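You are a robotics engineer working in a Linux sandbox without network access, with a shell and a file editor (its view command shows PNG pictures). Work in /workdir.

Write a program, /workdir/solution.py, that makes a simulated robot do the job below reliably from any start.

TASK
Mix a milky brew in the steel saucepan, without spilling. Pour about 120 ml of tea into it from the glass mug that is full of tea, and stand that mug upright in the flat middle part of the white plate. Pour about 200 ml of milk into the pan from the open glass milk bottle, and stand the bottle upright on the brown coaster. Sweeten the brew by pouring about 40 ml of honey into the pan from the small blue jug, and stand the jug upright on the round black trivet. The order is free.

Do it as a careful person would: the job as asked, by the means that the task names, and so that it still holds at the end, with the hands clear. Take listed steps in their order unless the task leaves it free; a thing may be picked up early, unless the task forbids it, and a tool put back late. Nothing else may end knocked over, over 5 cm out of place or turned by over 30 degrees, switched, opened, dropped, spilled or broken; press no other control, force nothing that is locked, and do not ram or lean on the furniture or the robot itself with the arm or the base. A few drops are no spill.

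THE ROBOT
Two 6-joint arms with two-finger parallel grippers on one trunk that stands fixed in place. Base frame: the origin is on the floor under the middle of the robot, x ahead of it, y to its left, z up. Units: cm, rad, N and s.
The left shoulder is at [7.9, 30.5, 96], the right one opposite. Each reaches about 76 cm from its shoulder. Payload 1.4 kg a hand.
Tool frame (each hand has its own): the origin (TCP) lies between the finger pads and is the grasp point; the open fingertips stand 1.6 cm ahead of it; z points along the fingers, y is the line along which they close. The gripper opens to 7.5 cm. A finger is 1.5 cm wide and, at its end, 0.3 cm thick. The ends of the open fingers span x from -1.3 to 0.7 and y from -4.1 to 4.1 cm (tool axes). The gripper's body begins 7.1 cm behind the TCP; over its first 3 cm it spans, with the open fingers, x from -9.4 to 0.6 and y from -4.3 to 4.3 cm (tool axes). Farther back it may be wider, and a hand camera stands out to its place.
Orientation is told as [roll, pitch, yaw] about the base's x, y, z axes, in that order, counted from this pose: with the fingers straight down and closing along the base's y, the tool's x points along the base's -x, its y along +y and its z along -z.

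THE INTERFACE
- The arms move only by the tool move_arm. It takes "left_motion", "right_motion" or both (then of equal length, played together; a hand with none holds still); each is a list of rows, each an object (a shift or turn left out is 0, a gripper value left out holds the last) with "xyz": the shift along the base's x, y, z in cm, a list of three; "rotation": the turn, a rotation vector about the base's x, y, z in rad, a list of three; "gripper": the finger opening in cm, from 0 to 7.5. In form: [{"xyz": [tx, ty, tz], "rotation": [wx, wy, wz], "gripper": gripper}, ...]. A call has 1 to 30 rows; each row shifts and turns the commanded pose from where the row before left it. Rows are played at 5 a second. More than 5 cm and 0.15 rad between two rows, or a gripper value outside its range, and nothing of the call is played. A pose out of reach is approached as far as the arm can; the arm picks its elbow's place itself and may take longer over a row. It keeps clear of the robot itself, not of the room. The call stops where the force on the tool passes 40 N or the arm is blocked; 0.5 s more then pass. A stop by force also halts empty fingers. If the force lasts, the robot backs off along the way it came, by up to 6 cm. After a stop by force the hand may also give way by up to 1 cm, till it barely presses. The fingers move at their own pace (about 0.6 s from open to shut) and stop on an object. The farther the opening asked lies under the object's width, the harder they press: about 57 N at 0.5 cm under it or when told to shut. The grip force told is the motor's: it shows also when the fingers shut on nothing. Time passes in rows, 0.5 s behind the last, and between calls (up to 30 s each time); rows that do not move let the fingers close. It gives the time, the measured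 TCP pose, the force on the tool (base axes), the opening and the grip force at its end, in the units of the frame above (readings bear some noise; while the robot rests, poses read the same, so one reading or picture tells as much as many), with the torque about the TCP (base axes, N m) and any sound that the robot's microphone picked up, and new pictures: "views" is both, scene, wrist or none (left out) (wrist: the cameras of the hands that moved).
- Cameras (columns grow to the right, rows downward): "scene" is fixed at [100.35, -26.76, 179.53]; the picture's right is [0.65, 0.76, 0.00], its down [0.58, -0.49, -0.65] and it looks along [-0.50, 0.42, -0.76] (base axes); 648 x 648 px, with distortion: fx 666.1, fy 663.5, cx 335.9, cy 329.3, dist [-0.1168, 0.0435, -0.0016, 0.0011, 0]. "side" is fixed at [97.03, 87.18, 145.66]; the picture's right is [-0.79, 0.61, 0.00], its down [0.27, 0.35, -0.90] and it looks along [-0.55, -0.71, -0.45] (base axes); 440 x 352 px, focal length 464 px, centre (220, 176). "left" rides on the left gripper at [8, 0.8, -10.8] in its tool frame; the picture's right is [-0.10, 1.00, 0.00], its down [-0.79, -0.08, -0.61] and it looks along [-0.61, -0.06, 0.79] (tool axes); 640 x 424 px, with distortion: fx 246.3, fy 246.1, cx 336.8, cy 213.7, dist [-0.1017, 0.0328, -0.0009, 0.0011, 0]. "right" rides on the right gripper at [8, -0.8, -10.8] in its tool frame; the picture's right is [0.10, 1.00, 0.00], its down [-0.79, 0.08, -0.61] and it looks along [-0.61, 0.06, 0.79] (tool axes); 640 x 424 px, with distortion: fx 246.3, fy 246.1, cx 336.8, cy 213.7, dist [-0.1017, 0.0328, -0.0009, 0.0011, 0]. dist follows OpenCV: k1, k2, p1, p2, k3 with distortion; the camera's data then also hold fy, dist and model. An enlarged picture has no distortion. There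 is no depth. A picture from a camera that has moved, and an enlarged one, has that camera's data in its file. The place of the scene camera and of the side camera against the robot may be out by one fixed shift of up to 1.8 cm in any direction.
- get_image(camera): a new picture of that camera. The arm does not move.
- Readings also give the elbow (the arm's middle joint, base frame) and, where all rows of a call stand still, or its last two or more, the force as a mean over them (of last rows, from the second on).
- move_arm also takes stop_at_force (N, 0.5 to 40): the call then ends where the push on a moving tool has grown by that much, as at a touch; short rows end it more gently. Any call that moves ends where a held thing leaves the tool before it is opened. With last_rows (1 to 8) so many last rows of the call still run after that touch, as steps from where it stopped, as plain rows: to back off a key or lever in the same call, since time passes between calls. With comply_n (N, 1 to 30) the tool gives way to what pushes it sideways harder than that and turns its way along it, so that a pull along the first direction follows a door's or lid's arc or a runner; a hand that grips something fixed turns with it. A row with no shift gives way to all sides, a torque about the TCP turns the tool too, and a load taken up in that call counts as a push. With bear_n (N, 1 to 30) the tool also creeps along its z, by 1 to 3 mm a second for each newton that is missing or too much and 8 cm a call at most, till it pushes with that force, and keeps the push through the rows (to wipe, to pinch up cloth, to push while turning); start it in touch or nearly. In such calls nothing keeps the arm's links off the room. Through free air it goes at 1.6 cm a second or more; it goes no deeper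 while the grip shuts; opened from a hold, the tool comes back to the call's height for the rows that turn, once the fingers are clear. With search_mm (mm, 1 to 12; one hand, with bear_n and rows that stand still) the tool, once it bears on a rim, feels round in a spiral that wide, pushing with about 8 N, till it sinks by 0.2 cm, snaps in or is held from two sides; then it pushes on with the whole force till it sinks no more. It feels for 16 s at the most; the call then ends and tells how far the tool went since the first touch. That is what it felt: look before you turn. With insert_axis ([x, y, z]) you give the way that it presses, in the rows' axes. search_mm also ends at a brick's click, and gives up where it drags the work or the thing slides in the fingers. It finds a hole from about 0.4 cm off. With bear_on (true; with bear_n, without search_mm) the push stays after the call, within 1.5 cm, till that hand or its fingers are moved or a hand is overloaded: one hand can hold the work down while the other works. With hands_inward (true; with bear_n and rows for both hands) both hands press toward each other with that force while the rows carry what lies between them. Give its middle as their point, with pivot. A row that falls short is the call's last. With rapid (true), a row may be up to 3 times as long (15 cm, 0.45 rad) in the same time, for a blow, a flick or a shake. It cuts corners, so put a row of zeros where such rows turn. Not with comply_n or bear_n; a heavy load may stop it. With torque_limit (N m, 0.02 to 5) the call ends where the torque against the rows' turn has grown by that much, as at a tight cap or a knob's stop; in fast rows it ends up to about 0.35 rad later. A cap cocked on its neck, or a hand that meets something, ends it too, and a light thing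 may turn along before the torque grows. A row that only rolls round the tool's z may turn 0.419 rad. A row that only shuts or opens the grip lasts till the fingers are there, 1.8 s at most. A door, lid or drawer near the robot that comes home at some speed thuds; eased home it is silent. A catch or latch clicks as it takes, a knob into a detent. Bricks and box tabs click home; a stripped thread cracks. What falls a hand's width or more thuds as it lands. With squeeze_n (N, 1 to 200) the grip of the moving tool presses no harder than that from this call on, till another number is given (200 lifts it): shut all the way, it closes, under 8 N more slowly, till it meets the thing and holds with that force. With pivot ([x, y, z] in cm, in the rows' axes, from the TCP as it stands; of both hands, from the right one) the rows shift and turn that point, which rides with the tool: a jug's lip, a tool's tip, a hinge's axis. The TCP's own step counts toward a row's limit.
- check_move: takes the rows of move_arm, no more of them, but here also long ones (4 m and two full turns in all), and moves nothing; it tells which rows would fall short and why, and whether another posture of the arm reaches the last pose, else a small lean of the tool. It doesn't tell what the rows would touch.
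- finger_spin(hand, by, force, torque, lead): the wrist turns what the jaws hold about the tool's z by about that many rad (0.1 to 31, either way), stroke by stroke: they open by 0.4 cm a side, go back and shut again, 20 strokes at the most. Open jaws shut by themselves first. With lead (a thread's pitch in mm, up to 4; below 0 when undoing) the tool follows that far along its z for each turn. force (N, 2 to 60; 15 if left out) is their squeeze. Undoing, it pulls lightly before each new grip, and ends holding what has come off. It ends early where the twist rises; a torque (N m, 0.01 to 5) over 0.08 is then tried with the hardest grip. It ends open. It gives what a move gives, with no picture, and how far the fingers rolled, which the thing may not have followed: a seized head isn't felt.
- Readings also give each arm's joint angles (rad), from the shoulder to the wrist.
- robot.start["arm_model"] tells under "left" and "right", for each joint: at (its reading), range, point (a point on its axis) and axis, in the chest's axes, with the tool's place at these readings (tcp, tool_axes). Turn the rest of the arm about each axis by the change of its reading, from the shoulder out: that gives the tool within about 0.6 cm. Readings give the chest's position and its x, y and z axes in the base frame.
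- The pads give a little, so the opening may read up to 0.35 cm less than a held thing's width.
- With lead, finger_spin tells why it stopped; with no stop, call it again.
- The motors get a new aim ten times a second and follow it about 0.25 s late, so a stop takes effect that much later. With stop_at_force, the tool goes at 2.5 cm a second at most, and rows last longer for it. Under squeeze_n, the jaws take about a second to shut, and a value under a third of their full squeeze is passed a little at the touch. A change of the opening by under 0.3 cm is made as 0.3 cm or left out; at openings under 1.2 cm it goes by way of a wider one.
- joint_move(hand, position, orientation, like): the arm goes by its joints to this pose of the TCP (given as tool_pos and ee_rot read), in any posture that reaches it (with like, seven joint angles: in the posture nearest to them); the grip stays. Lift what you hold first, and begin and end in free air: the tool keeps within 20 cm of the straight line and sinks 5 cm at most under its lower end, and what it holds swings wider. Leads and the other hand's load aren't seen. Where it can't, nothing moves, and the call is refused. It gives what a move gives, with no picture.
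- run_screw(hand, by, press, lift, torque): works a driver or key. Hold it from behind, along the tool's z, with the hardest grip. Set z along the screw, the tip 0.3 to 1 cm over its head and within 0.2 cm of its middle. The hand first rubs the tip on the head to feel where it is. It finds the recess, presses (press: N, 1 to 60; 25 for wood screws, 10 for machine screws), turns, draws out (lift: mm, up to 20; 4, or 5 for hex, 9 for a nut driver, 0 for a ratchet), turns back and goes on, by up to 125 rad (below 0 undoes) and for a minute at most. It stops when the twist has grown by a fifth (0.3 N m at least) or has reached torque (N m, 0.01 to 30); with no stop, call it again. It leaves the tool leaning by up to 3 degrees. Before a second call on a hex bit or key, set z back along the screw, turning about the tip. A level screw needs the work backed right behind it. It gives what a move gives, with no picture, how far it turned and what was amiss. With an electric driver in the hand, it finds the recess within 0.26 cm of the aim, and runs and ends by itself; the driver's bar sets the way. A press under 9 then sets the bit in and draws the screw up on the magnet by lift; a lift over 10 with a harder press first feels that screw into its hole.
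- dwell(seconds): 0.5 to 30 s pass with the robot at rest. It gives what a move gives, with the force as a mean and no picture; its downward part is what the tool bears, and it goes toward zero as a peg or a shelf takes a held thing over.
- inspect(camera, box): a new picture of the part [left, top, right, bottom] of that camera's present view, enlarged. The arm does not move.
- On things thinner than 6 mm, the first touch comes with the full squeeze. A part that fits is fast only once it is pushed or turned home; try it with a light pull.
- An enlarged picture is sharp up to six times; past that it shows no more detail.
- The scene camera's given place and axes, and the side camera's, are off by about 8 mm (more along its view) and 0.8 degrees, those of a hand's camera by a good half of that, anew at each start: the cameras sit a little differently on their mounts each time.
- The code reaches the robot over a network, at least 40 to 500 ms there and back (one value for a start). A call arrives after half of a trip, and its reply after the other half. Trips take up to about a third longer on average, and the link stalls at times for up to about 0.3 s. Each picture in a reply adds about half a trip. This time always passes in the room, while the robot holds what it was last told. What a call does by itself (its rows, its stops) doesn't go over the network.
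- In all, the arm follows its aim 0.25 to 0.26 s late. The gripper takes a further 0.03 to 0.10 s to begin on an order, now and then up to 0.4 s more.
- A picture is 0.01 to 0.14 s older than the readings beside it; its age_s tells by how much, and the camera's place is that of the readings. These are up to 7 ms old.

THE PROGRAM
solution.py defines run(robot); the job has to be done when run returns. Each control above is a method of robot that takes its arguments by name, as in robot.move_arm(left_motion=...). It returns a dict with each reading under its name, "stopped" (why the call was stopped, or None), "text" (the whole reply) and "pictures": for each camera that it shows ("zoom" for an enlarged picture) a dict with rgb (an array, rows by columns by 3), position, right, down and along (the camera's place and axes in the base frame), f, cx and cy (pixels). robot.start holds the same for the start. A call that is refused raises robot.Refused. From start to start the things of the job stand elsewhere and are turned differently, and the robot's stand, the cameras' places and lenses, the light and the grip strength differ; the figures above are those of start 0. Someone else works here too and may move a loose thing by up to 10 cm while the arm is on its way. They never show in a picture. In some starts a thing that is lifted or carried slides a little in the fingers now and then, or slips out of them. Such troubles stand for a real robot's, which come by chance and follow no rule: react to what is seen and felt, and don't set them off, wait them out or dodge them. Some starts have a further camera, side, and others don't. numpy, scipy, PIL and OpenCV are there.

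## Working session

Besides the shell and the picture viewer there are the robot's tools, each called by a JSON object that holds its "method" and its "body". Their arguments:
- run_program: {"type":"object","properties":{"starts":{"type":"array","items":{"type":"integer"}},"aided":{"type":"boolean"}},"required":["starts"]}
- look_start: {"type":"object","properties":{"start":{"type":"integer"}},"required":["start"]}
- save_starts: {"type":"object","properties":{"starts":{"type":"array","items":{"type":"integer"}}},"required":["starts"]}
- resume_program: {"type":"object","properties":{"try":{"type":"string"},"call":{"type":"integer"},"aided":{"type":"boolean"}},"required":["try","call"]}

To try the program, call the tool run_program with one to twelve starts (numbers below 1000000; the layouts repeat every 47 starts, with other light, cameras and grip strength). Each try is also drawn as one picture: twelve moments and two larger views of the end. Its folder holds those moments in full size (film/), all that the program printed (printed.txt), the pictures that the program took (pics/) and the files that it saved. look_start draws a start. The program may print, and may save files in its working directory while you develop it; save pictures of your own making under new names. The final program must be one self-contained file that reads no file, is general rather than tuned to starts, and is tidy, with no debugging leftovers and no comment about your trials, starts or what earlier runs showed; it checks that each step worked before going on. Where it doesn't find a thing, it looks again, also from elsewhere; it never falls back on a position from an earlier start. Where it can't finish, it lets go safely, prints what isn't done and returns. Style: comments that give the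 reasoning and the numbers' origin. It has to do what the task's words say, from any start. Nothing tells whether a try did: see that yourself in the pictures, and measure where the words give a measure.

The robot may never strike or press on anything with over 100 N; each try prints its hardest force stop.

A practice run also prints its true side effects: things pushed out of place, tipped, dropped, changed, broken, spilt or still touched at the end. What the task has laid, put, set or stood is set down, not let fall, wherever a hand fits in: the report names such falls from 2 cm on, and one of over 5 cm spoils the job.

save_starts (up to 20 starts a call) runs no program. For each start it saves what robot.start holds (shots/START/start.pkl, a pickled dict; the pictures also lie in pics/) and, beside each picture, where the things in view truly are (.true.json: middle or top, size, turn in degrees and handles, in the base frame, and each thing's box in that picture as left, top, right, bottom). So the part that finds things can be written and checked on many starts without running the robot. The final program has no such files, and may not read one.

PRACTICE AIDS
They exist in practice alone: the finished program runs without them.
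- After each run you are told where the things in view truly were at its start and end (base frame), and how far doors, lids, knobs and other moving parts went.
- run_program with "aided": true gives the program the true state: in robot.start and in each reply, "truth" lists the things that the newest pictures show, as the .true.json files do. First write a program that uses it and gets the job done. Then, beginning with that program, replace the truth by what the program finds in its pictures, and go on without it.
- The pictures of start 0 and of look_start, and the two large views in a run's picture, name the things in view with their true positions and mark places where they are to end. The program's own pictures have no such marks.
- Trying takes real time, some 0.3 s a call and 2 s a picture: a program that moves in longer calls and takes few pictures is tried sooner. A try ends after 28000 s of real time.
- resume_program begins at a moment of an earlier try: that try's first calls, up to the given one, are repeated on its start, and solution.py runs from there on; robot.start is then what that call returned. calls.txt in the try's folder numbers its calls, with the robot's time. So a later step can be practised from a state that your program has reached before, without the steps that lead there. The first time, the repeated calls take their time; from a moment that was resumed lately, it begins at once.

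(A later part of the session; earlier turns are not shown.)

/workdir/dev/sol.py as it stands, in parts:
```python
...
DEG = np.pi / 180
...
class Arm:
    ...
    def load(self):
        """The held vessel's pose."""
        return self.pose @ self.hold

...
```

```bash
cd /workdir; sed -n 250,470p src/g_cook.py; cat dev/spy.py dev/p11.py dev/build.sh
```

```text
    def gauge(self, arm, expected, doubt):
        """What the upright vessel holds, ml, given what it should hold and how doubtful that is."""
        arm.wait(1.0)
        view = self.see_hold(arm)
        volume = liquid_volume(view, SHAPES[arm.vessel], arm.load(), expected, doubt)
        keep("gauge", view, arm.vessel, arm.load(), expected=expected, doubt=doubt, volume=volume)  # DEV
        print("gauge", arm.vessel, round(expected), volume and round(volume), np.round(liquid_volume.dev, 2))  # DEV
        return volume

    def pour_by_level(self, arm, pour):
        """Pours in portions. The vessel's shape tells the tilt that leaves a given amount in it, but
        the hand's true tilt is some degrees off, and a degree is 7 ml of tea or 16 ml of milk. So a
        little over half is poured first, and the level after it tells how far off the tilt is."""
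        name, shape, job = arm.vessel, SHAPES[arm.vessel], JOBS[arm.vessel]
        tilts = np.arange(110, 30, -0.5) * DEG
        stays = shape.retained(tilts)
        ready, rate, bias = {"mug": (42, 1.5, 0.0), "bottle": (70, 0.8, 1.0)}[name] * np.array(DEG)
        held = self.left.get(name, job.usual)
        self.left[name] = self.gauge(arm, held, 0.1 * job.usual) or held
        goal = self.full.setdefault(name, self.left[name]) - job.millilitres
        for _ in range(4):
            held = self.left[name]
            if held - goal < 0.08 * job.millilitres:
                break
            expected = max(goal + 0.03 * (held - goal), held - 0.55 * job.millilitres if held - goal > 0.8 * job.millilitres else 0)
            top = min(np.interp(expected, stays, tilts) + bias, (job.steepest + 8) * DEG)
            self.check_hold(arm, pour)
            self.lean(arm, pour, pour.tilts[0], ready)
            self.left[name] = expected
            # A brisk tilt makes a stream that leaves the lip instead of running down the wall.
            self.tip(arm, pour, np.r_[np.linspace(ready, top - 10 * rate, 4)[1:], top - rate * np.arange(10)[::-1], top, top], expected)
            print("top", name, round(top / DEG, 1), "read", round(np.arccos(arm.load().R[2, 2]) / DEG, 1))  # DEV
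            self.tip(arm, pour, top - np.array([4, 11, 18, 25, 30, 33]) * DEG, expected)
            self.lean(arm, pour, top - 33 * DEG, pour.tilts[0])
            self.left[name] = self.gauge(arm, expected, 0.25 * job.millilitres) or expected
            arm.weight = job.weight(self.left[name])
            bias = top - np.interp(self.left[name], stays, tilts) + 2 * DEG * (held - self.left[name] < 5)
        say(name, round(self.full[name]), "->", round(self.full[name] - self.left[name]), "bias", round(bias / DEG, 1), end="; ")  # DEV

    def pour_honey(self, arm, pour):
        """The jug hides its level, so it is tilted until honey shows in its spout. The first degree
        beyond that brings the honey to the lip, and each further one pours 2.5 ml."""
        name, job = arm.vessel, JOBS[arm.vessel]
        self.check_hold(arm, pour)
        if name not in self.full:
            self.lean(arm, pour, pour.tilts[0], 55 * DEG)
            areas, tilts = [0.0], [55 * DEG]
            while areas[-1] < 0.3 and tilts[-1] < 74 * DEG:
                tilts.append(tilts[-1] + 2 * DEG)
                self.tip(arm, pour, [tilts[-1]] * 3, job.usual)
                areas.append(amber_area(self.see_hold(arm), arm.load()))
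                print("amber", round(tilts[-1] / DEG), round(np.arccos(arm.load().R[2, 2]) / DEG, 1), round(areas[-1], 2))  # DEV
            onset = np.interp(0.3, areas[-2:], tilts[-2:])
            self.full[name], self.honey_top = job.usual, onset + (1 + job.millilitres / 2.5) * DEG
            start = tilts[-1]
        else:
            start = 55 * DEG
            self.lean(arm, pour, pour.tilts[0], start)
        top, self.left[name] = self.honey_top, job.usual - job.millilitres
        self.tip(arm, pour, np.linspace(start, top, 10)[1:], job.usual - job.millilitres / 2)
        for _ in range(2):
            arm.wait(1.5)
            self.see_hold(arm)
            self.tip(arm, pour, [top] * 3, self.left[name])
        print("top jug", round(top / DEG, 1), "read", round(np.arccos(arm.load().R[2, 2]) / DEG, 1))  # DEV
        say("jug top", round(top / DEG, 1), end="; ")  # DEV
        self.tip(arm, pour, top - np.arange(1, 7) * 4 * DEG, self.left[name])
        arm.wait(2.0)  # the last thread of honey breaks off
        self.lean(arm, pour, top - 24 * DEG, pour.tilts[0])

    # ------------------------------------------------------------ putting down

    def put(self, arm):
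        name, job, rest_at = arm.vessel, JOBS[arm.vessel], self.errand.rest_at
        self.see_hold(arm)
        grasp = self.errand.grasp._replace(hold=arm.hold)
        self.stand = stand = plan_on_mat(grasp, self.things) if rest_at is None else best_stand(grasp, rest_at, self.things)
        print("put", name, stand.pose.p, round(stand.worth, 2))  # DEV
        self.travel(arm, slides(grasp.mover().tool_for(stand.pose), stand.lift).at(0))
        arm.settle(0.4)
        self.see_hold(arm)
        self.sight_load(arm)
        goal = arm.mover().tool_for(stand.pose)
        arm.go(chain(slides(goal, stand.lift).at(slice(1, -1)), goal.shifted(0.8 * UP)), 0.8)
        arm.settle(0.25)
        # The hand stops making up for the weight as it sinks, so whatever is below takes it over.
        path, weights = line(arm.aim, goal.shifted(-0.7 * UP), 10), np.linspace(1.3, 0, 10).clip(0, 1) * arm.weight
        arm.aim, arm.weight = path.at(-1), 0.0
        arm.step_through(arm.commands_for(path, weights))
        load = arm.load()
        print("down", load.p - stand.pose.p, load.R[:2, 2] / DEG, round(arm.borne(), 1))  # DEV
        # A vessel that has slid down in the fingers touches early, and one that has slid up late.
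        if not -1.5 < load.p[2] - stand.pose.p[2] < 2.0 + 0.5 * self.setbacks:
            arm.weight = job.weight(self.left.get(name))
            raise Trouble(f"the {name} came down {load.p[2] - stand.pose.p[2]:.1f} cm off the height of its place")
        arm.go(arm.pose, 0.5)
        self.things[name] = upright(np.r_[load.p[:2], stand.pose.p[2]], azimuth_of(load.R[:, 0]))
        arm.vessel = None
        self.withdraw(arm)
        self.eyes.confirm(name)
        if self.on_mat(name):
            self.eyes.settled.add(name)

    def withdraw(self, arm):
        """Opens the hand, draws it off the way that was planned for this grip, and parks the arm."""
        arm.weight = 0.0
        arm.grip(OPEN)
        above = arm.aim.shifted(self.errand.grasp.grip.drop * UP)
        arm.go(slides(above, self.stand.way).at(slice(None, None, -1)), 1.0)
        self.park(arm)

    # ------------------------------------------------------------ the course of the job

    def on_mat(self, name):
        job = JOBS[name]
        return (name in self.things and job.mat in self.things
                and np.hypot(*(self.things[name].p - self.things[job.mat].p)[:2]) < job.leeway + 2.0)

    def unfinished(self):
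        return [name for name in JOBS if name not in self.poured or not self.on_mat(name)]

    def preference(self, grasp):
        """What counts for a grasp besides room: that it hasn't failed, and shows the liquid's level."""
        failed = sum(other.hand == grasp.hand and np.allclose(other.hold.R, grasp.hold.R) for other in self.failures)
        bare = np.mean(~SHAPES[grasp.vessel].labelled(azimuth_of(grasp.eye()) + span(55 * DEG, 5 * DEG), 5.0, 0.3))
        return -0.3 * failed - (0.0 if grasp.vessel in self.poured else 4 * max(0.2 - bare, 0))

    def choose(self):
        """The next errand: in the order of JOBS, unless a vessel is hemmed in and another isn't."""
        # The strip of worktop that the jug first stands in is bare, and so are the vessels' first places.
        spots = [pose.p * [1, 1, 0] + COUNTER * UP for name, pose in self.first_places.items() if name in JOBS]
        errands = []
        for name in self.unfinished():
            if {name, "pan", JOBS[name].mat} <= set(self.things):
                strip = self.first_places.get("jug", self.things[name]).p + grid([0], span(24, 6), [0])
                errands.append(plan_errand(name, self.things, name not in self.poured, np.vstack([strip, *spots]), self.preference))
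                e = errands[-1]  # DEV
                print("errand", name, round(e.worth, 2), e.grasp.hand, e.grasp.grip.height, e.pours, e.rest_at and e.rest_at.p)  # DEV
                if errands[-1].tightest() > -0.3:
                    break
        return max((errand for errand in errands if errand.tightest() > -0.9), key=Errand.tightest, default=None)

    def holder(self):
        return next((arm for arm in self.arms.values() if arm.vessel), None)

    def recover(self):
        """After trouble, a vessel that is still held stays so, but after the third setback it is to
        go back. Empty hands draw off, and the map is made anew."""
        if self.holder():
            self.setbacks += 1
            if self.setbacks > 2:
                self.take_back()
            for camera in self.eyes.fixed:
                self.eyes.search_missing(camera)
            return
        name = None
        if self.errand:
            arm, name = self.arms[self.errand.grasp.hand], self.errand.grasp.vessel
            if arm.lost:  # it is looked for below where it was
                load, arm.lost = arm.lost[1], None
                self.things[name] = upright(np.r_[load.p[:2], self.eyes.height_at(name, load.p)], azimuth_of(load.R[:, 0]))
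            if arm.opening < OPEN - 0.3 or (name in self.things and np.hypot(*(self.things[name].p - arm.pose.p)[:2]) < 6):
                self.failures.append(self.errand.grasp)
                self.withdraw(arm)
        for arm in self.arms.values():
            if len(self.things) < len(SHAPES) and not self.is_parked(arm):
                arm.go(arm.aim.shifted(max(lookout(arm.hand).p[2] - arm.aim.p[2], 0) * UP))  # above whatever is lost
            self.park(arm)
        if name in self.things:
            self.eyes.confirm(name)
        self.eyes.refresh()
        self.survey()

    def run_errand(self):
        """Carries on with the vessel in hand, or takes the next. Tells whether there was one."""
        arm = self.holder()
        if arm is None:
            if self.eyes.refresh() and len(self.things) < len(SHAPES):
                self.survey()
            self.errand = self.choose()
            if self.errand is None:
                return False
            arm = self.arms[self.errand.grasp.hand]
            self.take(self.errand.grasp)
        if self.errand.pours and arm.vessel not in self.poured:
            self.pour(arm)
        self.put(arm)
        return True

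    def begin(self):
        for arm in self.arms.values():
            self.fold(arm)
        self.survey()

    def work(self):
        prepare, errands, troubles = self.begin, 0, 0
        while (errands < ERRANDS and troubles < TROUBLES) or (self.holder() and troubles < TROUBLES + 4):
            if troubles >= TROUBLES:
                self.take_back()
            try:
                if prepare:
                    prepare()
                prepare = None
                if not self.run_errand():
                    break
                errands += 1
            except Trouble as trouble:
                say("Trouble:", trouble)  # DEV
                prepare, troubles = self.recover, troubles + 1
        for name in self.unfinished():
            say("Not done:", name)  # DEV


def run(robot):
    Cook(robot).work()


# ---- development wrapper
import pickle, sys, traceback, time
WAIT={}
np.set_printoptions(precision=2, suppress=True, linewidth=220)
exec('''NAMES={'glass mug':'mug','steel saucepan':'pan','glass milk bottle':'bottle','milk jug':'jug','white plate':'plate','coaster':'coaster','trivet':'trivet'}''')
def truth_map(truth):
    T={}
    for t in truth or []:
        n=NAMES.get(t['name'])
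        if not n or n in T: continue
        c=np.array(t.get('centre',t.get('top')),float);y=np.radians(t['yaw'])
        c=c-heading(y)*{'mug':1.2,'pan':9.2,'jug':1.85}.get(n,0);c[2]=t['foot_top_z'][0] if 'foot_top_z' in t else 90
        T[n]=upright(c,y)
    return T
LOG=[];OUT=[sys.stdout];VIEWS=[]
TR=[0]
def say(*a,**k):
    print(*[str(x)[:90] for x in a],file=OUT[0],**k);print(*a)
    TR[0]+=a[0]=='Trouble:'
    if TR[0]>=7 and a[0]=='Trouble:': raise RuntimeError('dev stop')
def jpg(rgb): return cv2.imencode('.jpg',rgb,[cv2.IMWRITE_JPEG_QUALITY,96,cv2.IMWRITE_JPEG_SAMPLING_FACTOR,cv2.IMWRITE_JPEG_SAMPLING_FACTOR_444])[1]
def keep(tag,view,name=None,pose=None,**more):
    "log a view with a fitted pose"
    if not hasattr(view,'_jpg'): view._jpg=jpg(view.rgb)
    VIEWS.append(dict(tag=tag,call=len(LOG),jpg=view._jpg,cam=tuple(view.camera),focal=view.focal,centre=view.centre,dist=view.dist,white=view.white,
        screens=view.screens.astype(np.float32),name=name,pose=None if pose is None else tuple(pose),**more))
    return len(VIEWS)-1
class Spy:
    def __init__(s,robot): s._r=robot;s.start=robot.start;s.Refused=robot.Refused;s.truth=truth_map(robot.start.get('truth'));s.raw=robot.start.get('truth')
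    def __getattr__(s,k):
        f=getattr(s._r,k)
        def g(**kw):
            if len(LOG)>760: raise RuntimeError('dev cap')
            t0=time.time();r=f(**kw);WAIT[k]=WAIT.get(k,0)+time.time()-t0;s.last=r;LOG.append((k,kw,{a:b for a,b in r.items() if a!='pictures'}))
            if r.get('truth'): s.truth.update(truth_map(r['truth']));s.raw=r['truth']
            if k=='move_arm':
                h='left' if 'left_motion' in kw else 'right'
                print(f"   #{len(LOG)} t={r['time_s']} {h} n={len(kw[h+'_motion'])}",np.array(r[h+'_tool_pos']),'F',np.array(r[h+'_contact_force']),'w',r[h+'_grip_width'],r[h+'_grasp_force'],r['stopped'] or '',
                      *[f'{a}: {b}' for a,b in r.items() if not a.startswith(('left_','right_','chest')) and a not in('pictures','text','time_s','stopped','truth') and 'allow a turn' not in a])
            return r
        return g
_run=globals().get('run')
def run(robot):
    OUT[0]=sys.stdout;sys.stdout=open('out.txt','w')
    try: (globals().get('main') or _run)(Spy(robot))
    except Exception: traceback.print_exc(file=sys.stdout);print(traceback.format_exc(limit=-2)[-400:],file=OUT[0])
    print('wait',{k:round(v) for k,v in WAIT.items()},'cpu',round(time.process_time()))
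    pickle.dump((LOG,VIEWS),open('log.pkl','wb'));sys.stdout.close();sys.stdout=OUT[0]
def main(robot):
    C=Cook(robot)
    _s=C.survey
    def survey():
        _s()
        if robot.truth and not hasattr(C,'told'):
            C.told=1
            for n,p in C.things.items(): print('map',n,p.p-robot.truth[n].p,round(wrap(azimuth_of(p.R[:,0])-azimuth_of(robot.truth[n].R[:,0]))/DEG))
    C.survey=survey
    C.work()
    say('t',round(max(a.time for a in C.arms.values())),'calls',len(LOG))
#!/bin/bash
cd /workdir/src; cat [a-g]_*.py > ../dev/sol.py; cat ../dev/sol.py "${@/#/../dev/}" > ../solution.py
```

```bash
cd /workdir/runs; cat ../dev/ctx.sh; grep -v "^   #" 030_start33/out.txt | cut -c1-170 | tail -60; ls 030_start33
```

```text
#!/bin/bash
# ctx.sh run pattern before after [nth]
f=$(ls -d /workdir/runs/*$1 | tail -1)/out.txt; n=$(grep -n "$2" $f | sed -n "${5:-1}p" | cut -d: -f1)
sed -n "$((n-$3)),$((n+$4))p" $f | sed 's/stopped in row/STOP/; s/; the commanded.*//; s/  */ /g' | cut -c1-${W:-135}
hold jug [-0.01 -0.04 -0.01] [-0.42 -0.14  0.18] [0.58 0.55] 6.09
put jug [41.74 30.23 90.  ] 2.19
travel (-0.5, 3.0, 9.3) 1
doubt mug scene 0.7 [-0.29  0.23 -0.  ] 0.95
  found (array([ 0.01, -0.01,  0.  ]), 0) 0.79
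doubt bottle scene 0.58 [-0.25  0.33  0.  ] 1.0
  found (array([ 0.04, -0.17,  0.  ]), 0) 0.63
hold jug [-0.01 -0.04 -0.01] [-0.42 -0.14  0.18] [0.62 0.61] 6.09
load scene [ 0.16 -0.37  0.  ] [-2.66  0.78] [-0.55  0.04] 0.85
down [ 0.43 -0.01 -0.01] [-1.42  0.04] -0.6
travel (-0.5, 3.0, 4.3) 1
confirm jug scene [-0.39  0.27  0.  ] -0.21767564719573326 0.96
doubt bottle scene 0.58 [-0.24  0.3   0.  ] 1.0
  found (array([ 0.04, -0.17,  0.  ]), 0) 0.63
errand jug 0.68 left 8.4 False None
travel (-0.5, 3.0, 4.3) 1
doubt bottle scene 0.58 [-0.24  0.3   0.  ] 1.0
  found (array([ 0.05, -0.19,  0.  ]), 0) 0.63
aim [ 0.17 -0.29  0.21] [-0.21 -0.03] -0.030160725000640636 1.0
home [-0.03 -0.09 -0.03] [-0.05 -0.  ] 1.03
home [ 0.04  0.1  -0.08] [-0.01 -0.05] 1.05
home [-0.01  0.01 -0.08] [-0.01 -0.12] 1.03
shut jug 6.12
hold jug [0. 0. 0.] [0. 0. 0.] [0.57 0.53] 6.12
hold jug [-0.02 -0.05 -0.03] [-0.29 -0.22  0.16] [0.61 0.51] 6.12
hold jug [-0.02 -0.05 -0.03] [-0.29 -0.22  0.16] [0.61 0.61] 6.12
put jug [68.5   5.92 91.8 ] 0.55
travel (5.3, 0.1, 0.3) 3
Trouble: the left arm finds no clear way
Traceback (most recent call last):
  File "solution.py", line 2107, in work
    if not self.run_errand():
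           ~~~~~~~~~~~~~~~^^
  File "solution.py", line 2090, in run_errand
    self.put(arm)
    ~~~~~~~~^^^^^
  File "solution.py", line 1982, in put
    self.travel(arm, slides(grasp.mover().tool_for(stand.pose), stand.lift).at(0))
    ~~~~~~~~~~~^^^^^^^^^^^^^^^^^^^^^^^^^^^^^^^^^^^^^^^^^^^^^^^^^^^^^^^^^^^^^^^^^^^
  File "solution.py", line 1696, in travel
    raise Trouble(f"the {arm.hand} arm finds no clear way")
<run_path>.Trouble: the left arm finds no clear way

During handling of the above exception, another exception occurred:

Traceback (most recent call last):
  File "solution.py", line 2165, in run
    try: (globals().get('main') or _run)(Spy(robot))
         ~~~~~~~~~~~~~~~~~~~~~~~~~~~~~~~^^^^^^^^^^^^
  File "solution.py", line 2178, in main
    C.work()
    ~~~~~~^^
  File "solution.py", line 2111, in work
    say("Trouble:", trouble)  # DEV
    ~~~^^^^^^^^^^^^^^^^^^^^^
  File "solution.py", line 2140, in say
    if TR[0]>=7 and a[0]=='Trouble:': raise RuntimeError('dev stop')
                                      ^^^^^^^^^^^^^^^^^^^^^^^^^^^^^^
RuntimeError: dev stop
wait {'move_arm': 552, 'get_image': 119, 'inspect': 184, 'dwell': 28} cpu 67
calls.txt
film
film.png
log.pkl
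out.txt
pics
printed.txt
solution.py
```

```bash
cd /workdir/runs; grep -v "^   #" 030_start18/out.txt | cut -c1-150 | grep -v "^home\|^hold\|^amber" | tail -90
```

```text
Trouble: stopped in row 3 (left hand): the arm was blocked; the commanded pose is now the measured one
put jug [45.31 19.02 90.  ] 1.98
travel (0.0, 2.4, 4.8) 3
load scene [0.43 1.99 0.  ] [-1.71 15.48] [-3.26 10.83] 0.93
down [0.02 0.06 0.25] [-0.31 -0.25] 0.7
travel (-0.5, 3.0, 2.6) 1
confirm jug scene [-0.22  0.39  0.  ] 0.9428273437717033 0.87
errand jug 0.49 left 8.9 True [45.05 18.92 90.  ]
travel (-0.5, 3.0, 2.3) 1
aim [ 0.56 -0.47  0.55] [-0.89 -0.82] 3.6548578073883564 0.97
shut jug 6.02
pour jug 1.96
travel (0.0, 2.4, 3.3) 3
doubt bottle side 0.7 [-0.12 -0.3  -0.  ] 1.0
  found (array([0.01, 0.05, 0.  ]), 0) 0.78
load scene [-0.6  -3.02  0.  ] [-42.04   3.93] [-39.84   7.62] 0.74
top jug 85.3 read 85.7
jug top 85.3
put jug [45.05 18.92 90.  ] 2.08
travel (0.0, 2.4, 2.4) 3
doubt bottle side 0.65 [-0.1 -0.3 -0. ] 1.0
  found (array([0.01, 0.06, 0.  ]), 0) 0.74
load scene [-0.06  3.13  0.  ] [-4.43  0.17] [ 0.15 -0.27] 0.82
down [ 0.04 -0.05  0.12] [-0.52  0.24] 1.9
travel (-0.5, 3.0, 5.0) 1
confirm jug scene [0.13 0.41 0.  ] 11.580670386778039 0.91
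errand jug 0.49 left 8.5 False [45.05 18.92 90.  ]
travel (-0.5, 3.0, 5.0) 1
aim [-0.15 -0.88  0.22] [0.26 4.29] 0.023186392899544234 0.82
shut jug 6.15
put jug [45.05 18.92 90.  ] 2.15
travel (-0.3, 2.8, 6.6) 1
load scene [-0.24  0.03  0.  ] [0.26 2.46] [ 0.42 -0.08] 0.86
down [-0.22  0.05 -0.04] [-0.1   0.06] 2.4
travel (-0.5, 3.0, 5.0) 1
confirm jug scene [ 0.04 -0.14  0.  ] 0.08831983533288071 0.93
errand jug 0.99 right 8.4 False None
travel (0.0, 2.1, 2.4) 1
aim [0.43 0.37 0.28] [-2.57 -0.6 ] -1.2860392624754358 0.88
shut jug 6.09
put jug [72.49 -5.47 91.8 ] 0.79
travel (5.2, 0.3, 1.8) 3
Trouble: the right arm finds no clear way
put jug [72.49 -5.47 91.8 ] 0.79
travel (5.2, 0.3, 1.8) 3
Trouble: the right arm finds no clear way
put jug [72.49 -5.47 91.8 ] 0.79
travel (5.2, 0.3, 1.8) 3
Trouble: the right arm finds no clear way
put jug [44.87 18.83 90.  ] 1.18
travel (-0.5, 3.0, 2.9) 1
load side [0.09 0.82 0.  ] [  1.71 -14.81] [  2.21 -11.93] 0.88
down [ 0.12  0.26 -0.13] [-0.55 -0.99] -2.9
travel (0.0, 1.6, 1.9) 1
confirm jug scene [-0.13 -1.13  0.  ] 1.468609272546597 0.93
errand jug 0.98 right 8.4 False None
travel (0.0, 1.6, 2.0) 1
aim [0.61 0.87 0.3 ] [-0.41  1.94] -1.8302496564251192 0.93
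Trouble: the right hand stays 2.7 cm short of its aim
Traceback (most recent call last):
  File "solution.py", line 2107, in work
    if not self.run_errand():
           ~~~~~~~~~~~~~~~^^
  File "solution.py", line 2087, in run_errand
    self.take(self.errand.grasp)
    ~~~~~~~~~^^^^^^^^^^^^^^^^^^^
  File "solution.py", line 1790, in take
    arm.settle(within)
    ~~~~~~~~~~^^^^^^^^
  File "solution.py", line 1440, in settle
    raise Trouble(f"the {self.hand} hand stays {missing:.1f} cm short of its aim")
<run_path>.Trouble: the right hand stays 2.7 cm short of its aim

During handling of the above exception, another exception occurred:

Traceback (most recent call last):
  File "solution.py", line 2165, in run
    try: (globals().get('main') or _run)(Spy(robot))
         ~~~~~~~~~~~~~~~~~~~~~~~~~~~~~~~^^^^^^^^^^^^
  File "solution.py", line 2178, in main
    C.work()
    ~~~~~~^^
  File "solution.py", line 2111, in work
    say("Trouble:", trouble)  # DEV
    ~~~^^^^^^^^^^^^^^^^^^^^^
  File "solution.py", line 2140, in say
    if TR[0]>=7 and a[0]=='Trouble:': raise RuntimeError('dev stop')
                                      ^^^^^^^^^^^^^^^^^^^^^^^^^^^^^^
RuntimeError: dev stop
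wait {'move_arm': 853, 'get_image': 227, 'inspect': 144, 'dwell': 36} cpu 68
```

```bash
cd /workdir/runs; grep -v "^   #" 030_start18/out.txt | cut -c1-150 | grep -v "^home\|^hold\|^amber" | head -52; cd ../dev; W=150 ./ctx.sh 030_start18 "^Trouble: stopped" 14 3
```

```text
resect by ['plate', 'pan', 'jug', 'bottle', 'coaster', 'mug']
hand left [1.34 3.59 2.88] [ 2.07 -1.54 -0.98] [-12.74   2.33   3.69]
resect by ['trivet', 'plate', 'pan', 'jug', 'bottle', 'mug']
hand right [-2.3   1.86 -2.82] [ 1.26  1.55 -0.22] [-12.9   -2.68   4.3 ]
resect by ['trivet', 'plate', 'pan', 'jug', 'coaster']
travel (-0.5, 3.0, 5.0) 1
travel (-0.5, 3.0, 4.5) 1
map trivet [-1.48  0.02  0.  ] 90
map plate [-0.89  0.7   0.  ] -98
map pan [-1.01 -1.08  0.  ] 0
map jug [-0.56 -0.69  0.  ] 0
map bottle [-0.84 -1.81  0.  ] -89
map coaster [-0.37 -1.91  0.  ] 105
map mug [-0.87 -0.22  0.  ] -3
errand jug -0.01 right 8.4 False [45.05 18.92 90.  ]
travel (-0.5, 3.0, 5.0) 1
aim [-0.43  1.73  0.48] [0.88 1.07] -0.6977999716965597 0.97
shut jug 6.12
put jug [45.05 18.92 90.  ] 2.13
travel (-0.5, 3.0, 11.7) 1
load scene [-0.45  0.33  0.  ] [-1.01  4.05] [-0.21 -0.06] 0.94
down [ 0.08  0.33 -0.05] [-0.73 -0.87] -0.9
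travel (-0.5, 3.0, 5.0) 1
confirm jug scene [ 0.18 -0.22  0.  ] 1.2287380951400309 0.87
errand jug 0.49 left 8.9 True [45.05 18.92 90.  ]
travel (-0.5, 3.0, 2.0) 1
aim [ 1.98  0.44 -1.19] [-3.79 -4.75] -1.5023889786347278 0.97
shut jug 5.98
pour jug 1.96
travel (0.0, 2.4, 3.0) 3
doubt bottle side 0.59 [-0.13  0.08 -0.  ] 1.0
  found (array([0.72, 2.52, 0.  ]), -2) 0.67
Trouble: not where it was: bottle
pour jug 1.96
travel (0.0, 2.4, 3.0) 1
doubt bottle side 0.62 [-0.44 -1.22  0.  ] 1.0
  found (array([-0.74, -2.08,  0.  ]), -1) 0.74
Trouble: not where it was: bottle
pour jug 1.96
travel (0.0, 1.8, 9.0) 1
doubt bottle side 0.66 [-0.11 -0.29 -0.  ] 1.0
  found (array([0.01, 0.04, 0.  ]), 0) 0.77
load scene [-0.34 -3.14  0.  ] [-39.06  13.15] [-37.95  14.25] 0.76
Trouble: stopped in row 3 (left hand): the arm was blocked; the commanded pose is now the measured one
put jug [45.31 19.02 90.  ] 1.98
travel (0.0, 2.4, 4.8) 3
load scene [0.43 1.99 0.  ] [-1.71 15.48] [-3.26 10.83] 0.93
down [0.02 0.06 0.25] [-0.31 -0.25] 0.7
travel (-0.5, 3.0, 2.6) 1
confirm jug scene [-0.22  0.39  0.  ] 0.9428273437717033 0.87
errand jug 0.49 left 8.9 True [45.05 18.92 90.  ]
travel (-0.5, 3.0, 2.3) 1
hold jug [ 1.18 0. -0.31] [-1.18 8.27 -0.33] [0.8 0.78] 5.98
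amber 59 58.7 0.01
 #136 t=249.3 left n=3 [ 61.58 22.08 109.13] F [ 4.8 -1. -2.1] w 5.98 54.9 
hold jug [ 1.18 0. -0.31] [-1.18 8.27 -0.33] [0.8 0.78] 5.98
amber 61 60.7 0.0
 #138 t=251.6 left n=3 [ 61.58 22. 109.53] F [ 4.7 -1.2 -2.1] w 5.98 55.2 
hold jug [ 1.18 0. -0.31] [-1.18 8.27 -0.33] [0.77 0.73] 5.98
amber 63 62.5 0.0
 #140 t=254.0 left n=3 [ 61.57 22.01 109.93] F [ 6. -1.4 -2.1] w 5.98 55.2 
hold jug [ 1.18 0. -0.31] [-1.18 8.27 -0.33] [0.78 0.72] 5.98
amber 65 64.5 0.01
 #142 t=256.8 left n=3 [ 60.91 22.1 106.67] F [ 1.4 -0.1 -0.4] w 5.98 55.4 STOP 3 (left hand): the arm was blocked
 #143 t=259.2 left n=7 [ 61.94 22.06 108.21] F [-10.8 1.8 -9.4] w 5.98 54.5 stops so far: 1
 #144 t=261.0 left n=4 [ 62.04 22.02 108.63] F [-5.3 0.9 -6.2] w 5.98 54.7 stops so far: 1
Trouble: STOP 3 (left hand): the arm was blocked
hold jug [ 1.18 0. -0.31] [-1.18 8.27 -0.33] [0.72 0.67] 5.98
put jug [45.31 19.02 90. ] 1.98
travel (0.0, 2.4, 4.8) 3
```

View /workdir/runs/030_start18/film.png

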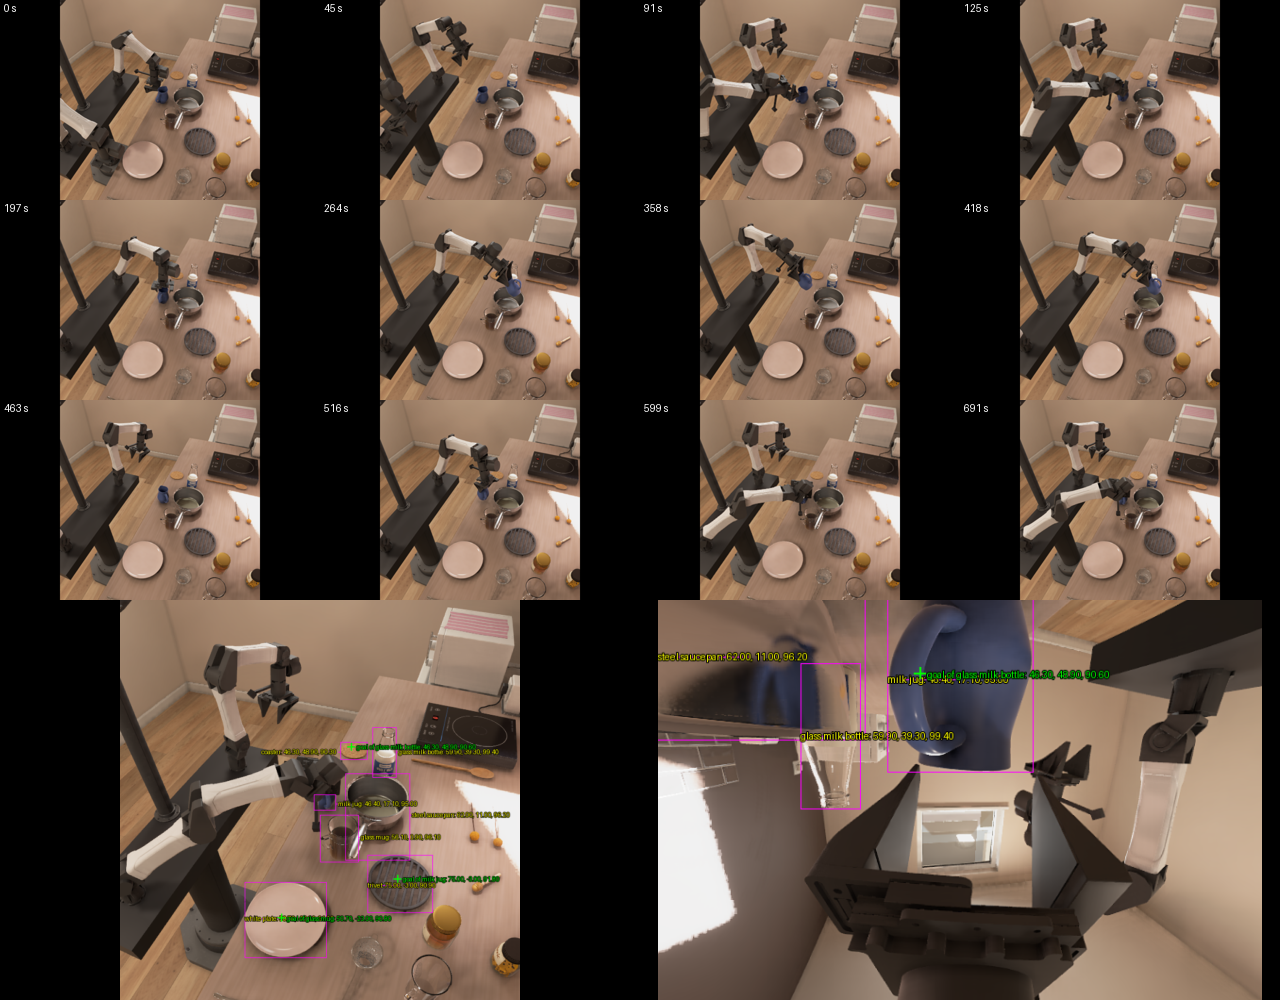

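```bash
cd /workdir/dev; cat show.py | head -40; cat > t47.py <<'EOF'
import sys,pickle,numpy as np
from sol import *
np.set_printoptions(precision=2,suppress=True,linewidth=200)
run=sys.argv[1]
LOG,V=pickle.load(open(f'/workdir/runs/{run}/log.pkl','rb'))
for i,(k,kw,r) in enumerate(LOG):
    if k=='move_arm' and r['stopped']:
        h='left' if 'left_motion' in kw else 'right'
        print('----',i+1,r['stopped'][:70])
        for j in range(max(0,i-int(sys.argv[2])),i+1):
            k2,kw2,r2=LOG[j]
            if k2=='move_arm' and h+'_motion' in kw2:
                rows=kw2[h+'_motion']
                print(j+1,len(rows),'sum',np.sum([x.get('xyz',[0,0,0]) for x in rows],0),np.sum([x.get('rotation',[0,0,0]) for x in rows],0)/DEG,'pos',np.array(r2[h+'_tool_pos']),'q',np.array(r2[h+'_joint angles']),'T',r2[h+'_torque'],'F',r2[h+'_contact_force'])
EOF
python3 t47.py 030_start18 12; python3 t47.py 030_start30 4
```

```text
from sol import *
import pickle,sys,glob
np.set_printoptions(precision=2,suppress=True,linewidth=200)
def last(s): return sorted(glob.glob(f'/workdir/runs/*_start{s}'))[-1] if str(s).isdigit() else sorted(glob.glob(f'/workdir/runs/{s}*'),key=len)[0]
def logs(s): return pickle.load(open(last(s)+'/log.pkl','rb'))
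def view(d):
    c=Pose(*d['cam']);v=View(dict(rgb=cv2.imdecode(d['jpg'],1),position=c.p,right=c.R[:,0],down=c.R[:,1],along=c.R[:,2],f=d['focal'][0],fy=d['focal'][1],cx=d['centre'][0]+.5,cy=d['centre'][1]+.5,dist=d['dist']))
    v.white=d['white'];v.screens=d['screens'].astype(float);return v
def dots(im,v,P,col,r=1.2):
    for u in v.project(P):
        if np.abs(u).max()<3000: cv2.circle(im,(int(u[0]*16),int(u[1]*16)),int(r*16),col,-1,cv2.LINE_AA,4)
def drawn(v,items=(),marks=None):
    im=v.rgb[:,:,::-1].copy()
    for n,p in items:
        P,_=seen_outline(v,SHAPES[n],p);ok=v.sees(P);dots(im,v,P[ok],(0,255,0));dots(im,v,P[~ok],(0,0,255),.8)
    if marks is not None: dots(im,v,np.array(marks),(255,255,0),1)
    return im[::-1,::-1].copy() if v.camera.R[2,1]>0.05 else im
def sheet(items,cols=4,w=480,out='/workdir/viz/m.png'):
    from mont import montage
    montage([(t,im[:,:,::-1]) for t,im in items],out,cols,w)
def pic(d,over=True): return drawn(view(d),[(d['name'],Pose(*d['pose']))] if over and d['pose'] is not None else [],d.get('marks') if over else None)
if __name__=='__main__':
    items=[]
    for s in sys.argv[1].split(','):
        L,V=logs(s);sel=sys.argv[2] if len(sys.argv)>2 else ''
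        if sel=='?': print([(i,d['tag'],d['name']) for i,d in enumerate(V)]);continue
        idx=eval(sel) if sel[:1] in '[r' and sel[:2]!='re' and sel[:2]!='ri' and sel else [i for i,d in enumerate(V) if __import__('re').search(sel,f"{d['tag']} {d['name']}")]
        items+=[(f"{s}/{i} {V[i]['tag']}",pic(V[i],len(sys.argv)<6)) for i in idx if i<len(V)]
    if items: sheet(items[:40],*[int(a) for a in sys.argv[3:5]])
---- 142 stopped in row 3 (left hand): the arm was blocked; the commanded pose 
130 5 sum [-0.43  0.13  0.12] [ -3.38 -10.04  -0.28] pos [ 62.05  21.82 108.2 ] q [ 0.1   0.31  0.    1.57 -0.    1.45  0.08] T [0.07, 0.18, 0.0] F [6.8, -1.2, -1.7]
131 4 sum [-0.34  0.14  0.26] [-0.21 -0.04  0.19] pos [ 61.82  21.91 108.65] q [ 0.1   0.29  0.    1.58 -0.    1.45  0.08] T [0.06, 0.16, 0.03] F [6.0, -1.0, -1.7]
132 3 sum [-0.12  0.03  0.18] [-0.66 -1.99 -0.05] pos [ 61.64  22.   108.48] q [ 0.1   0.28  0.    1.63 -0.07  1.44  0.09] T [0.07, 0.17, 0.04] F [5.5, -2.8, -2.7]
134 3 sum [-0.24  0.11  0.37] [-2.13 -7.54  0.13] pos [ 61.68  22.02 108.64] q [ 0.09  0.25  0.    1.77 -0.32  1.44  0.12] T [0.09, 0.15, 0.01] F [4.6, -1.1, -2.4]
136 3 sum [-0.16  0.04  0.42] [-0.66 -1.95 -0.05] pos [ 61.58  22.08 109.13] q [ 0.09  0.24  0.    1.8  -0.37  1.44  0.13] T [0.11, 0.2, 0.03] F [4.8, -1.0, -2.1]
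138 3 sum [-0.17  0.04  0.48] [-0.67 -1.94 -0.05] pos [ 61.58  22.   109.53] q [ 0.09  0.24  0.    1.82 -0.41  1.44  0.13] T [0.07, 0.21, -0.01] F [4.7, -1.2, -2.1]
140 3 sum [-0.17  0.04  0.47] [-0.67 -1.93 -0.05] pos [ 61.57  22.01 109.93] q [ 0.09  0.23  0.    1.84 -0.47  1.44  0.14] T [0.07, 0.23, -0.03] F [6.0, -1.4, -2.1]
142 3 sum [-0.18  0.04  0.46] [-0.66 -1.93 -0.05] pos [ 60.91  22.1  106.67] q [ 0.09  0.24  0.    1.88 -0.43  1.43  0.14] T [-0.01, 0.13, 0.01] F [1.4, -0.1, -0.4]
---- 336 stopped in row 16 (left hand): the arm was blocked; the commanded pose
333 5 sum [ 0.22 -0.84 -0.61] [-0.16  1.11 -0.06] pos [ 56.82  29.49 111.91] q [-0.13  0.22  0.    1.42  0.45  1.   -0.49] T [0.05, -0.09, -0.06] F [3.0, 1.6, -6.9]
336 16 sum [-0.   10.91 -2.06] [69.49 -2.35 18.41] pos [ 55.31  39.2  104.91] q [-0.04  0.22  0.    1.63  0.46  1.74 -1.46] T [0.09, -0.09, 0.01] F [-0.1, 1.2, -2.5]
---- 339 stopped in row 4 (left hand): the arm was blocked; the commanded pose 
336 16 sum [-0.   10.91 -2.06] [69.49 -2.35 18.41] pos [ 55.31  39.2  104.91] q [-0.04  0.22  0.    1.63  0.46  1.74 -1.46] T [0.09, -0.09, 0.01] F [-0.1, 1.2, -2.5]
337 18 sum [  0.55 -10.85   7.85] [-67.65  -9.43 -17.55] pos [ 56.85  29.02 109.66] q [-0.13  0.21  0.    1.53  0.33  0.97 -0.48] T [0.1, 0.02, 0.03] F [5.2, 1.1, -5.0]
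338 6 sum [-0.42  0.38  2.62] [ 0.25 -1.23  2.29] pos [ 56.58  29.32 111.76] q [-0.13  0.19  0.    1.48  0.37  0.99 -0.47] T [0.11, -0.18, 0.01] F [2.5, 0.0, -10.6]
339 4 sum [-0.05  0.11  0.65] [ 0.11 -0.17  1.04] pos [ 55.08  29.72 107.75] q [-0.13  0.22  0.    1.49  0.51  1.04 -0.47] T [0.02, -0.07, -0.03] F [1.1, 0.4, -4.8]
---- 345 stopped in row 4 (left hand): the arm was blocked; the commanded pose 
341 7 sum [ 1.02 -0.29  5.35] [  1.53 -10.03  -2.24] pos [ 56.73  29.66 110.65] q [-0.13  0.22  0.    1.45  0.44  1.02 -0.49] T [0.12, -0.02, 0.04] F [-2.5, -0.2, -10.6]
344 5 sum [-0.29 -0.25  1.62] [-0.05 -1.94 -1.03] pos [ 56.89  29.45 112.04] q [-0.13  0.22  0.    1.42  0.44  1.   -0.49] T [0.13, -0.07, 0.03] F [1.3, 1.0, -9.2]
345 4 sum [-0.27 -0.04  0.31] [-0.19 -0.17  0.03] pos [ 55.39  29.65 107.64] q [-0.13  0.25  0.    1.44  0.55  1.03 -0.48] T [0.01, -0.2, -0.06] F [1.7, 0.5, -5.4]
---- 350 stopped in row 6 (left hand): the arm was blocked; the commanded pose 
347 7 sum [ 0.72 -0.21  5.64] [  1.13 -11.29  -1.23] pos [ 56.98  29.78 110.31] q [-0.13  0.23  0.    1.44  0.44  1.02 -0.49] T [0.08, -0.09, 0.05] F [1.5, -0.7, -9.6]
350 6 sum [-0.54 -0.35  2.02] [-0.11 -2.35 -0.64] pos [ 55.25  29.75 107.69] q [-0.13  0.24  0.    1.45  0.55  1.04 -0.48] T [0.0, -0.12, -0.08] F [1.2, 0.1, -5.2]
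---- 419 stopped in row 5 (left hand): the arm was blocked; the commanded pose 
417 20 sum [  1.25 -26.05   1.7 ] [ -0.28  -5.59 -24.43] pos [ 57.3   30.78 111.21] q [-0.16  0.24  0.    1.41  0.45  0.99 -0.51] T [0.04, 0.02, 0.0] F [6.6, 2.3, -3.9]
419 5 sum [-0.49 -0.39  1.2 ] [-0.18 -1.29 -0.53] pos [ 55.51  30.76 107.46] q [-0.16  0.25  0.    1.44  0.55  1.02 -0.5 ] T [-0.01, -0.24, -0.08] F [0.9, 0.3, -4.6]
---- 431 stopped in row 16 (left hand): the arm was blocked; the commanded pose
428 6 sum [ 0.72 -0.6  -2.05] [0.23 2.21 1.11] pos [ 56.97  29.71 112.26] q [-0.14  0.21  0.    1.43  0.41  1.   -0.49] T [0.01, -0.02, -0.03] F [1.6, 1.0, -4.5]
431 16 sum [ 0.06 10.82 -2.31] [69.59 -2.41 17.74] pos [ 55.76  39.5  104.66] q [-0.06  0.22  0.    1.65  0.42  1.72 -1.47] T [0.03, -0.08, 0.02] F [0.2, -0.6, -2.4]
```

```bash
cd /workdir/runs; grep -v "^   #" 030_start30/out.txt | cut -c1-150 | grep -v "^home\|^amber\|^doubt\|^  found" | sed -n '/errand bottle/,$p' | head -60
```

```text
errand bottle 1.72 left 7.0 True None
travel (-0.5, 3.0, 5.0) 1
plumb [-7.32  3.71  0.  ]
aim [1.03 3.96 0.49] [0.1  0.32] -0.049976192377227675 0.88
shut bottle 7.02
hold bottle [ 0.13 -0.17 -0.13] [ 0.44  3.38 -1.57] 0.99 7.02
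hold bottle [ 0.16 -0.16 -0.21] [ 0.54  4.01 -1.42] 1.07 7.02
hold bottle [ 0.15 -0.17 -0.21] [ 0.53  4.13 -1.36] 1.08 7.02
pour bottle 1.42
travel (-0.5, 3.0, 5.3) 2
hold bottle [ 0.21 -0.19 -0.16] [ 1.39  5.06 -1.18] 1.0 7.02
load scene [-0.01  0.94  0.  ] [-0.5  -1.22] [ 0.88 -0.46] 0.94
hold bottle [ 0.23 -0.2  -0.2 ] [ 1.52  5.09 -1.19] 1.03 7.02
gauge bottle 337 340 [0.39 0.19]
Trouble: stopped in row 4 (left hand): the arm was blocked; the commanded pose is now the measured one
hold bottle [ 0.16 -0.17 -0.16] [ 0.89  4.04 -1.28] 1.05 7.02
pour bottle 1.41
travel (0.0, -0.4, 12.6) 1
Trouble: stopped in row 4 (left hand): the arm was blocked; the commanded pose is now the measured one
hold bottle [ 0.22 -0.16 -0.14] [ 0.83  4.14 -1.29] 1.07 7.0
pour bottle 1.41
travel (0.0, -0.6, 12.6) 1
Trouble: stopped in row 6 (left hand): the arm was blocked; the commanded pose is now the measured one
hold bottle [ 0.17 -0.15 -0.21] [ 0.85  4.05 -1.19] 1.1 7.0
put bottle [55.15 55.16 90.  ] 2.04
travel (0.0, -0.5, 8.2) 3
hold bottle [ 0.23 -0.13 -0.25] [ 0.21  4.16 -1.48] 1.0 7.0
load scene [ 0.4  -1.03  0.  ] [ 0.16 -0.79] [ 0.52 -0.33] 0.72
down [ 0.17  0.1  -0.34] [-0.56 -0.42] -0.2
travel (-0.5, 3.0, 5.0) 1
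confirm bottle scene [ 0.08 -0.19  0.  ] -0.05745081913083066 1.01
errand bottle 1.72 left 7.0 True None
travel (-0.5, 3.0, 5.0) 1
plumb [-0.7  -0.08  0.  ]
aim [ 0.03 -0.18 -0.43] [0.4 0.2] 0.13208429532629645 0.89
shut bottle 6.97
hold bottle [ 0.1  -0.17 -0.21] [-0.91  3.75 -2.19] 1.06 6.97
hold bottle [ 0.14 -0.11 -0.26] [-1.4   3.92 -1.8 ] 1.09 6.95
hold bottle [ 0.13 -0.1  -0.27] [-1.39  3.98 -1.79] 1.1 6.95
pour bottle 1.44
travel (-0.5, 3.0, 5.0) 2
Trouble: stopped in row 5 (left hand): the arm was blocked; the commanded pose is now the measured one
hold bottle [ 0.16 -0.08 -0.23] [-0.9   4.48 -1.35] 1.11 6.95
pour bottle 1.4
travel (0.0, -0.9, 13.0) 1
hold bottle [ 0.16 -0.09 -0.21] [-0.59  5.46 -1.31] 1.02 6.95
load scene [0.05 0.92 0.  ] [-0.5  -1.37] [ 0.68 -0.18] 0.9
hold bottle [ 0.21 -0.14 -0.21] [-0.46  5.51 -1.42] 1.03 6.95
gauge bottle 340 339 [0.26 0.27]
Trouble: stopped in row 16 (left hand): the arm was blocked; the commanded pose is now the measured one
hold bottle [ 0.19 -0.05 -0.2 ] [-1.14  5.46 -0.95] 1.0 6.91
pour bottle 1.46
travel (-0.5, 3.0, 11.0) 1
hold bottle [ 0.25 -0.06 -0.24] [-2.08  5.5  -1.29] 0.93 6.91
load scene [ 0.88 -1.38  0.  ] [-0.52  0.36] [-0.17  0.13] 0.6
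hold bottle [ 0.27 -0.08 -0.32] [-2.    6.11 -1.24] 0.94 6.91
gauge bottle 339 350 [0.23 0.15]
top bottle 82.3 read 82.1
hold bottle [ 0.24 -0.01 -0.27] [-2.35  5.42 -1.23] 0.76 6.91
gauge bottle 240 193 [0.65 0.17]
```

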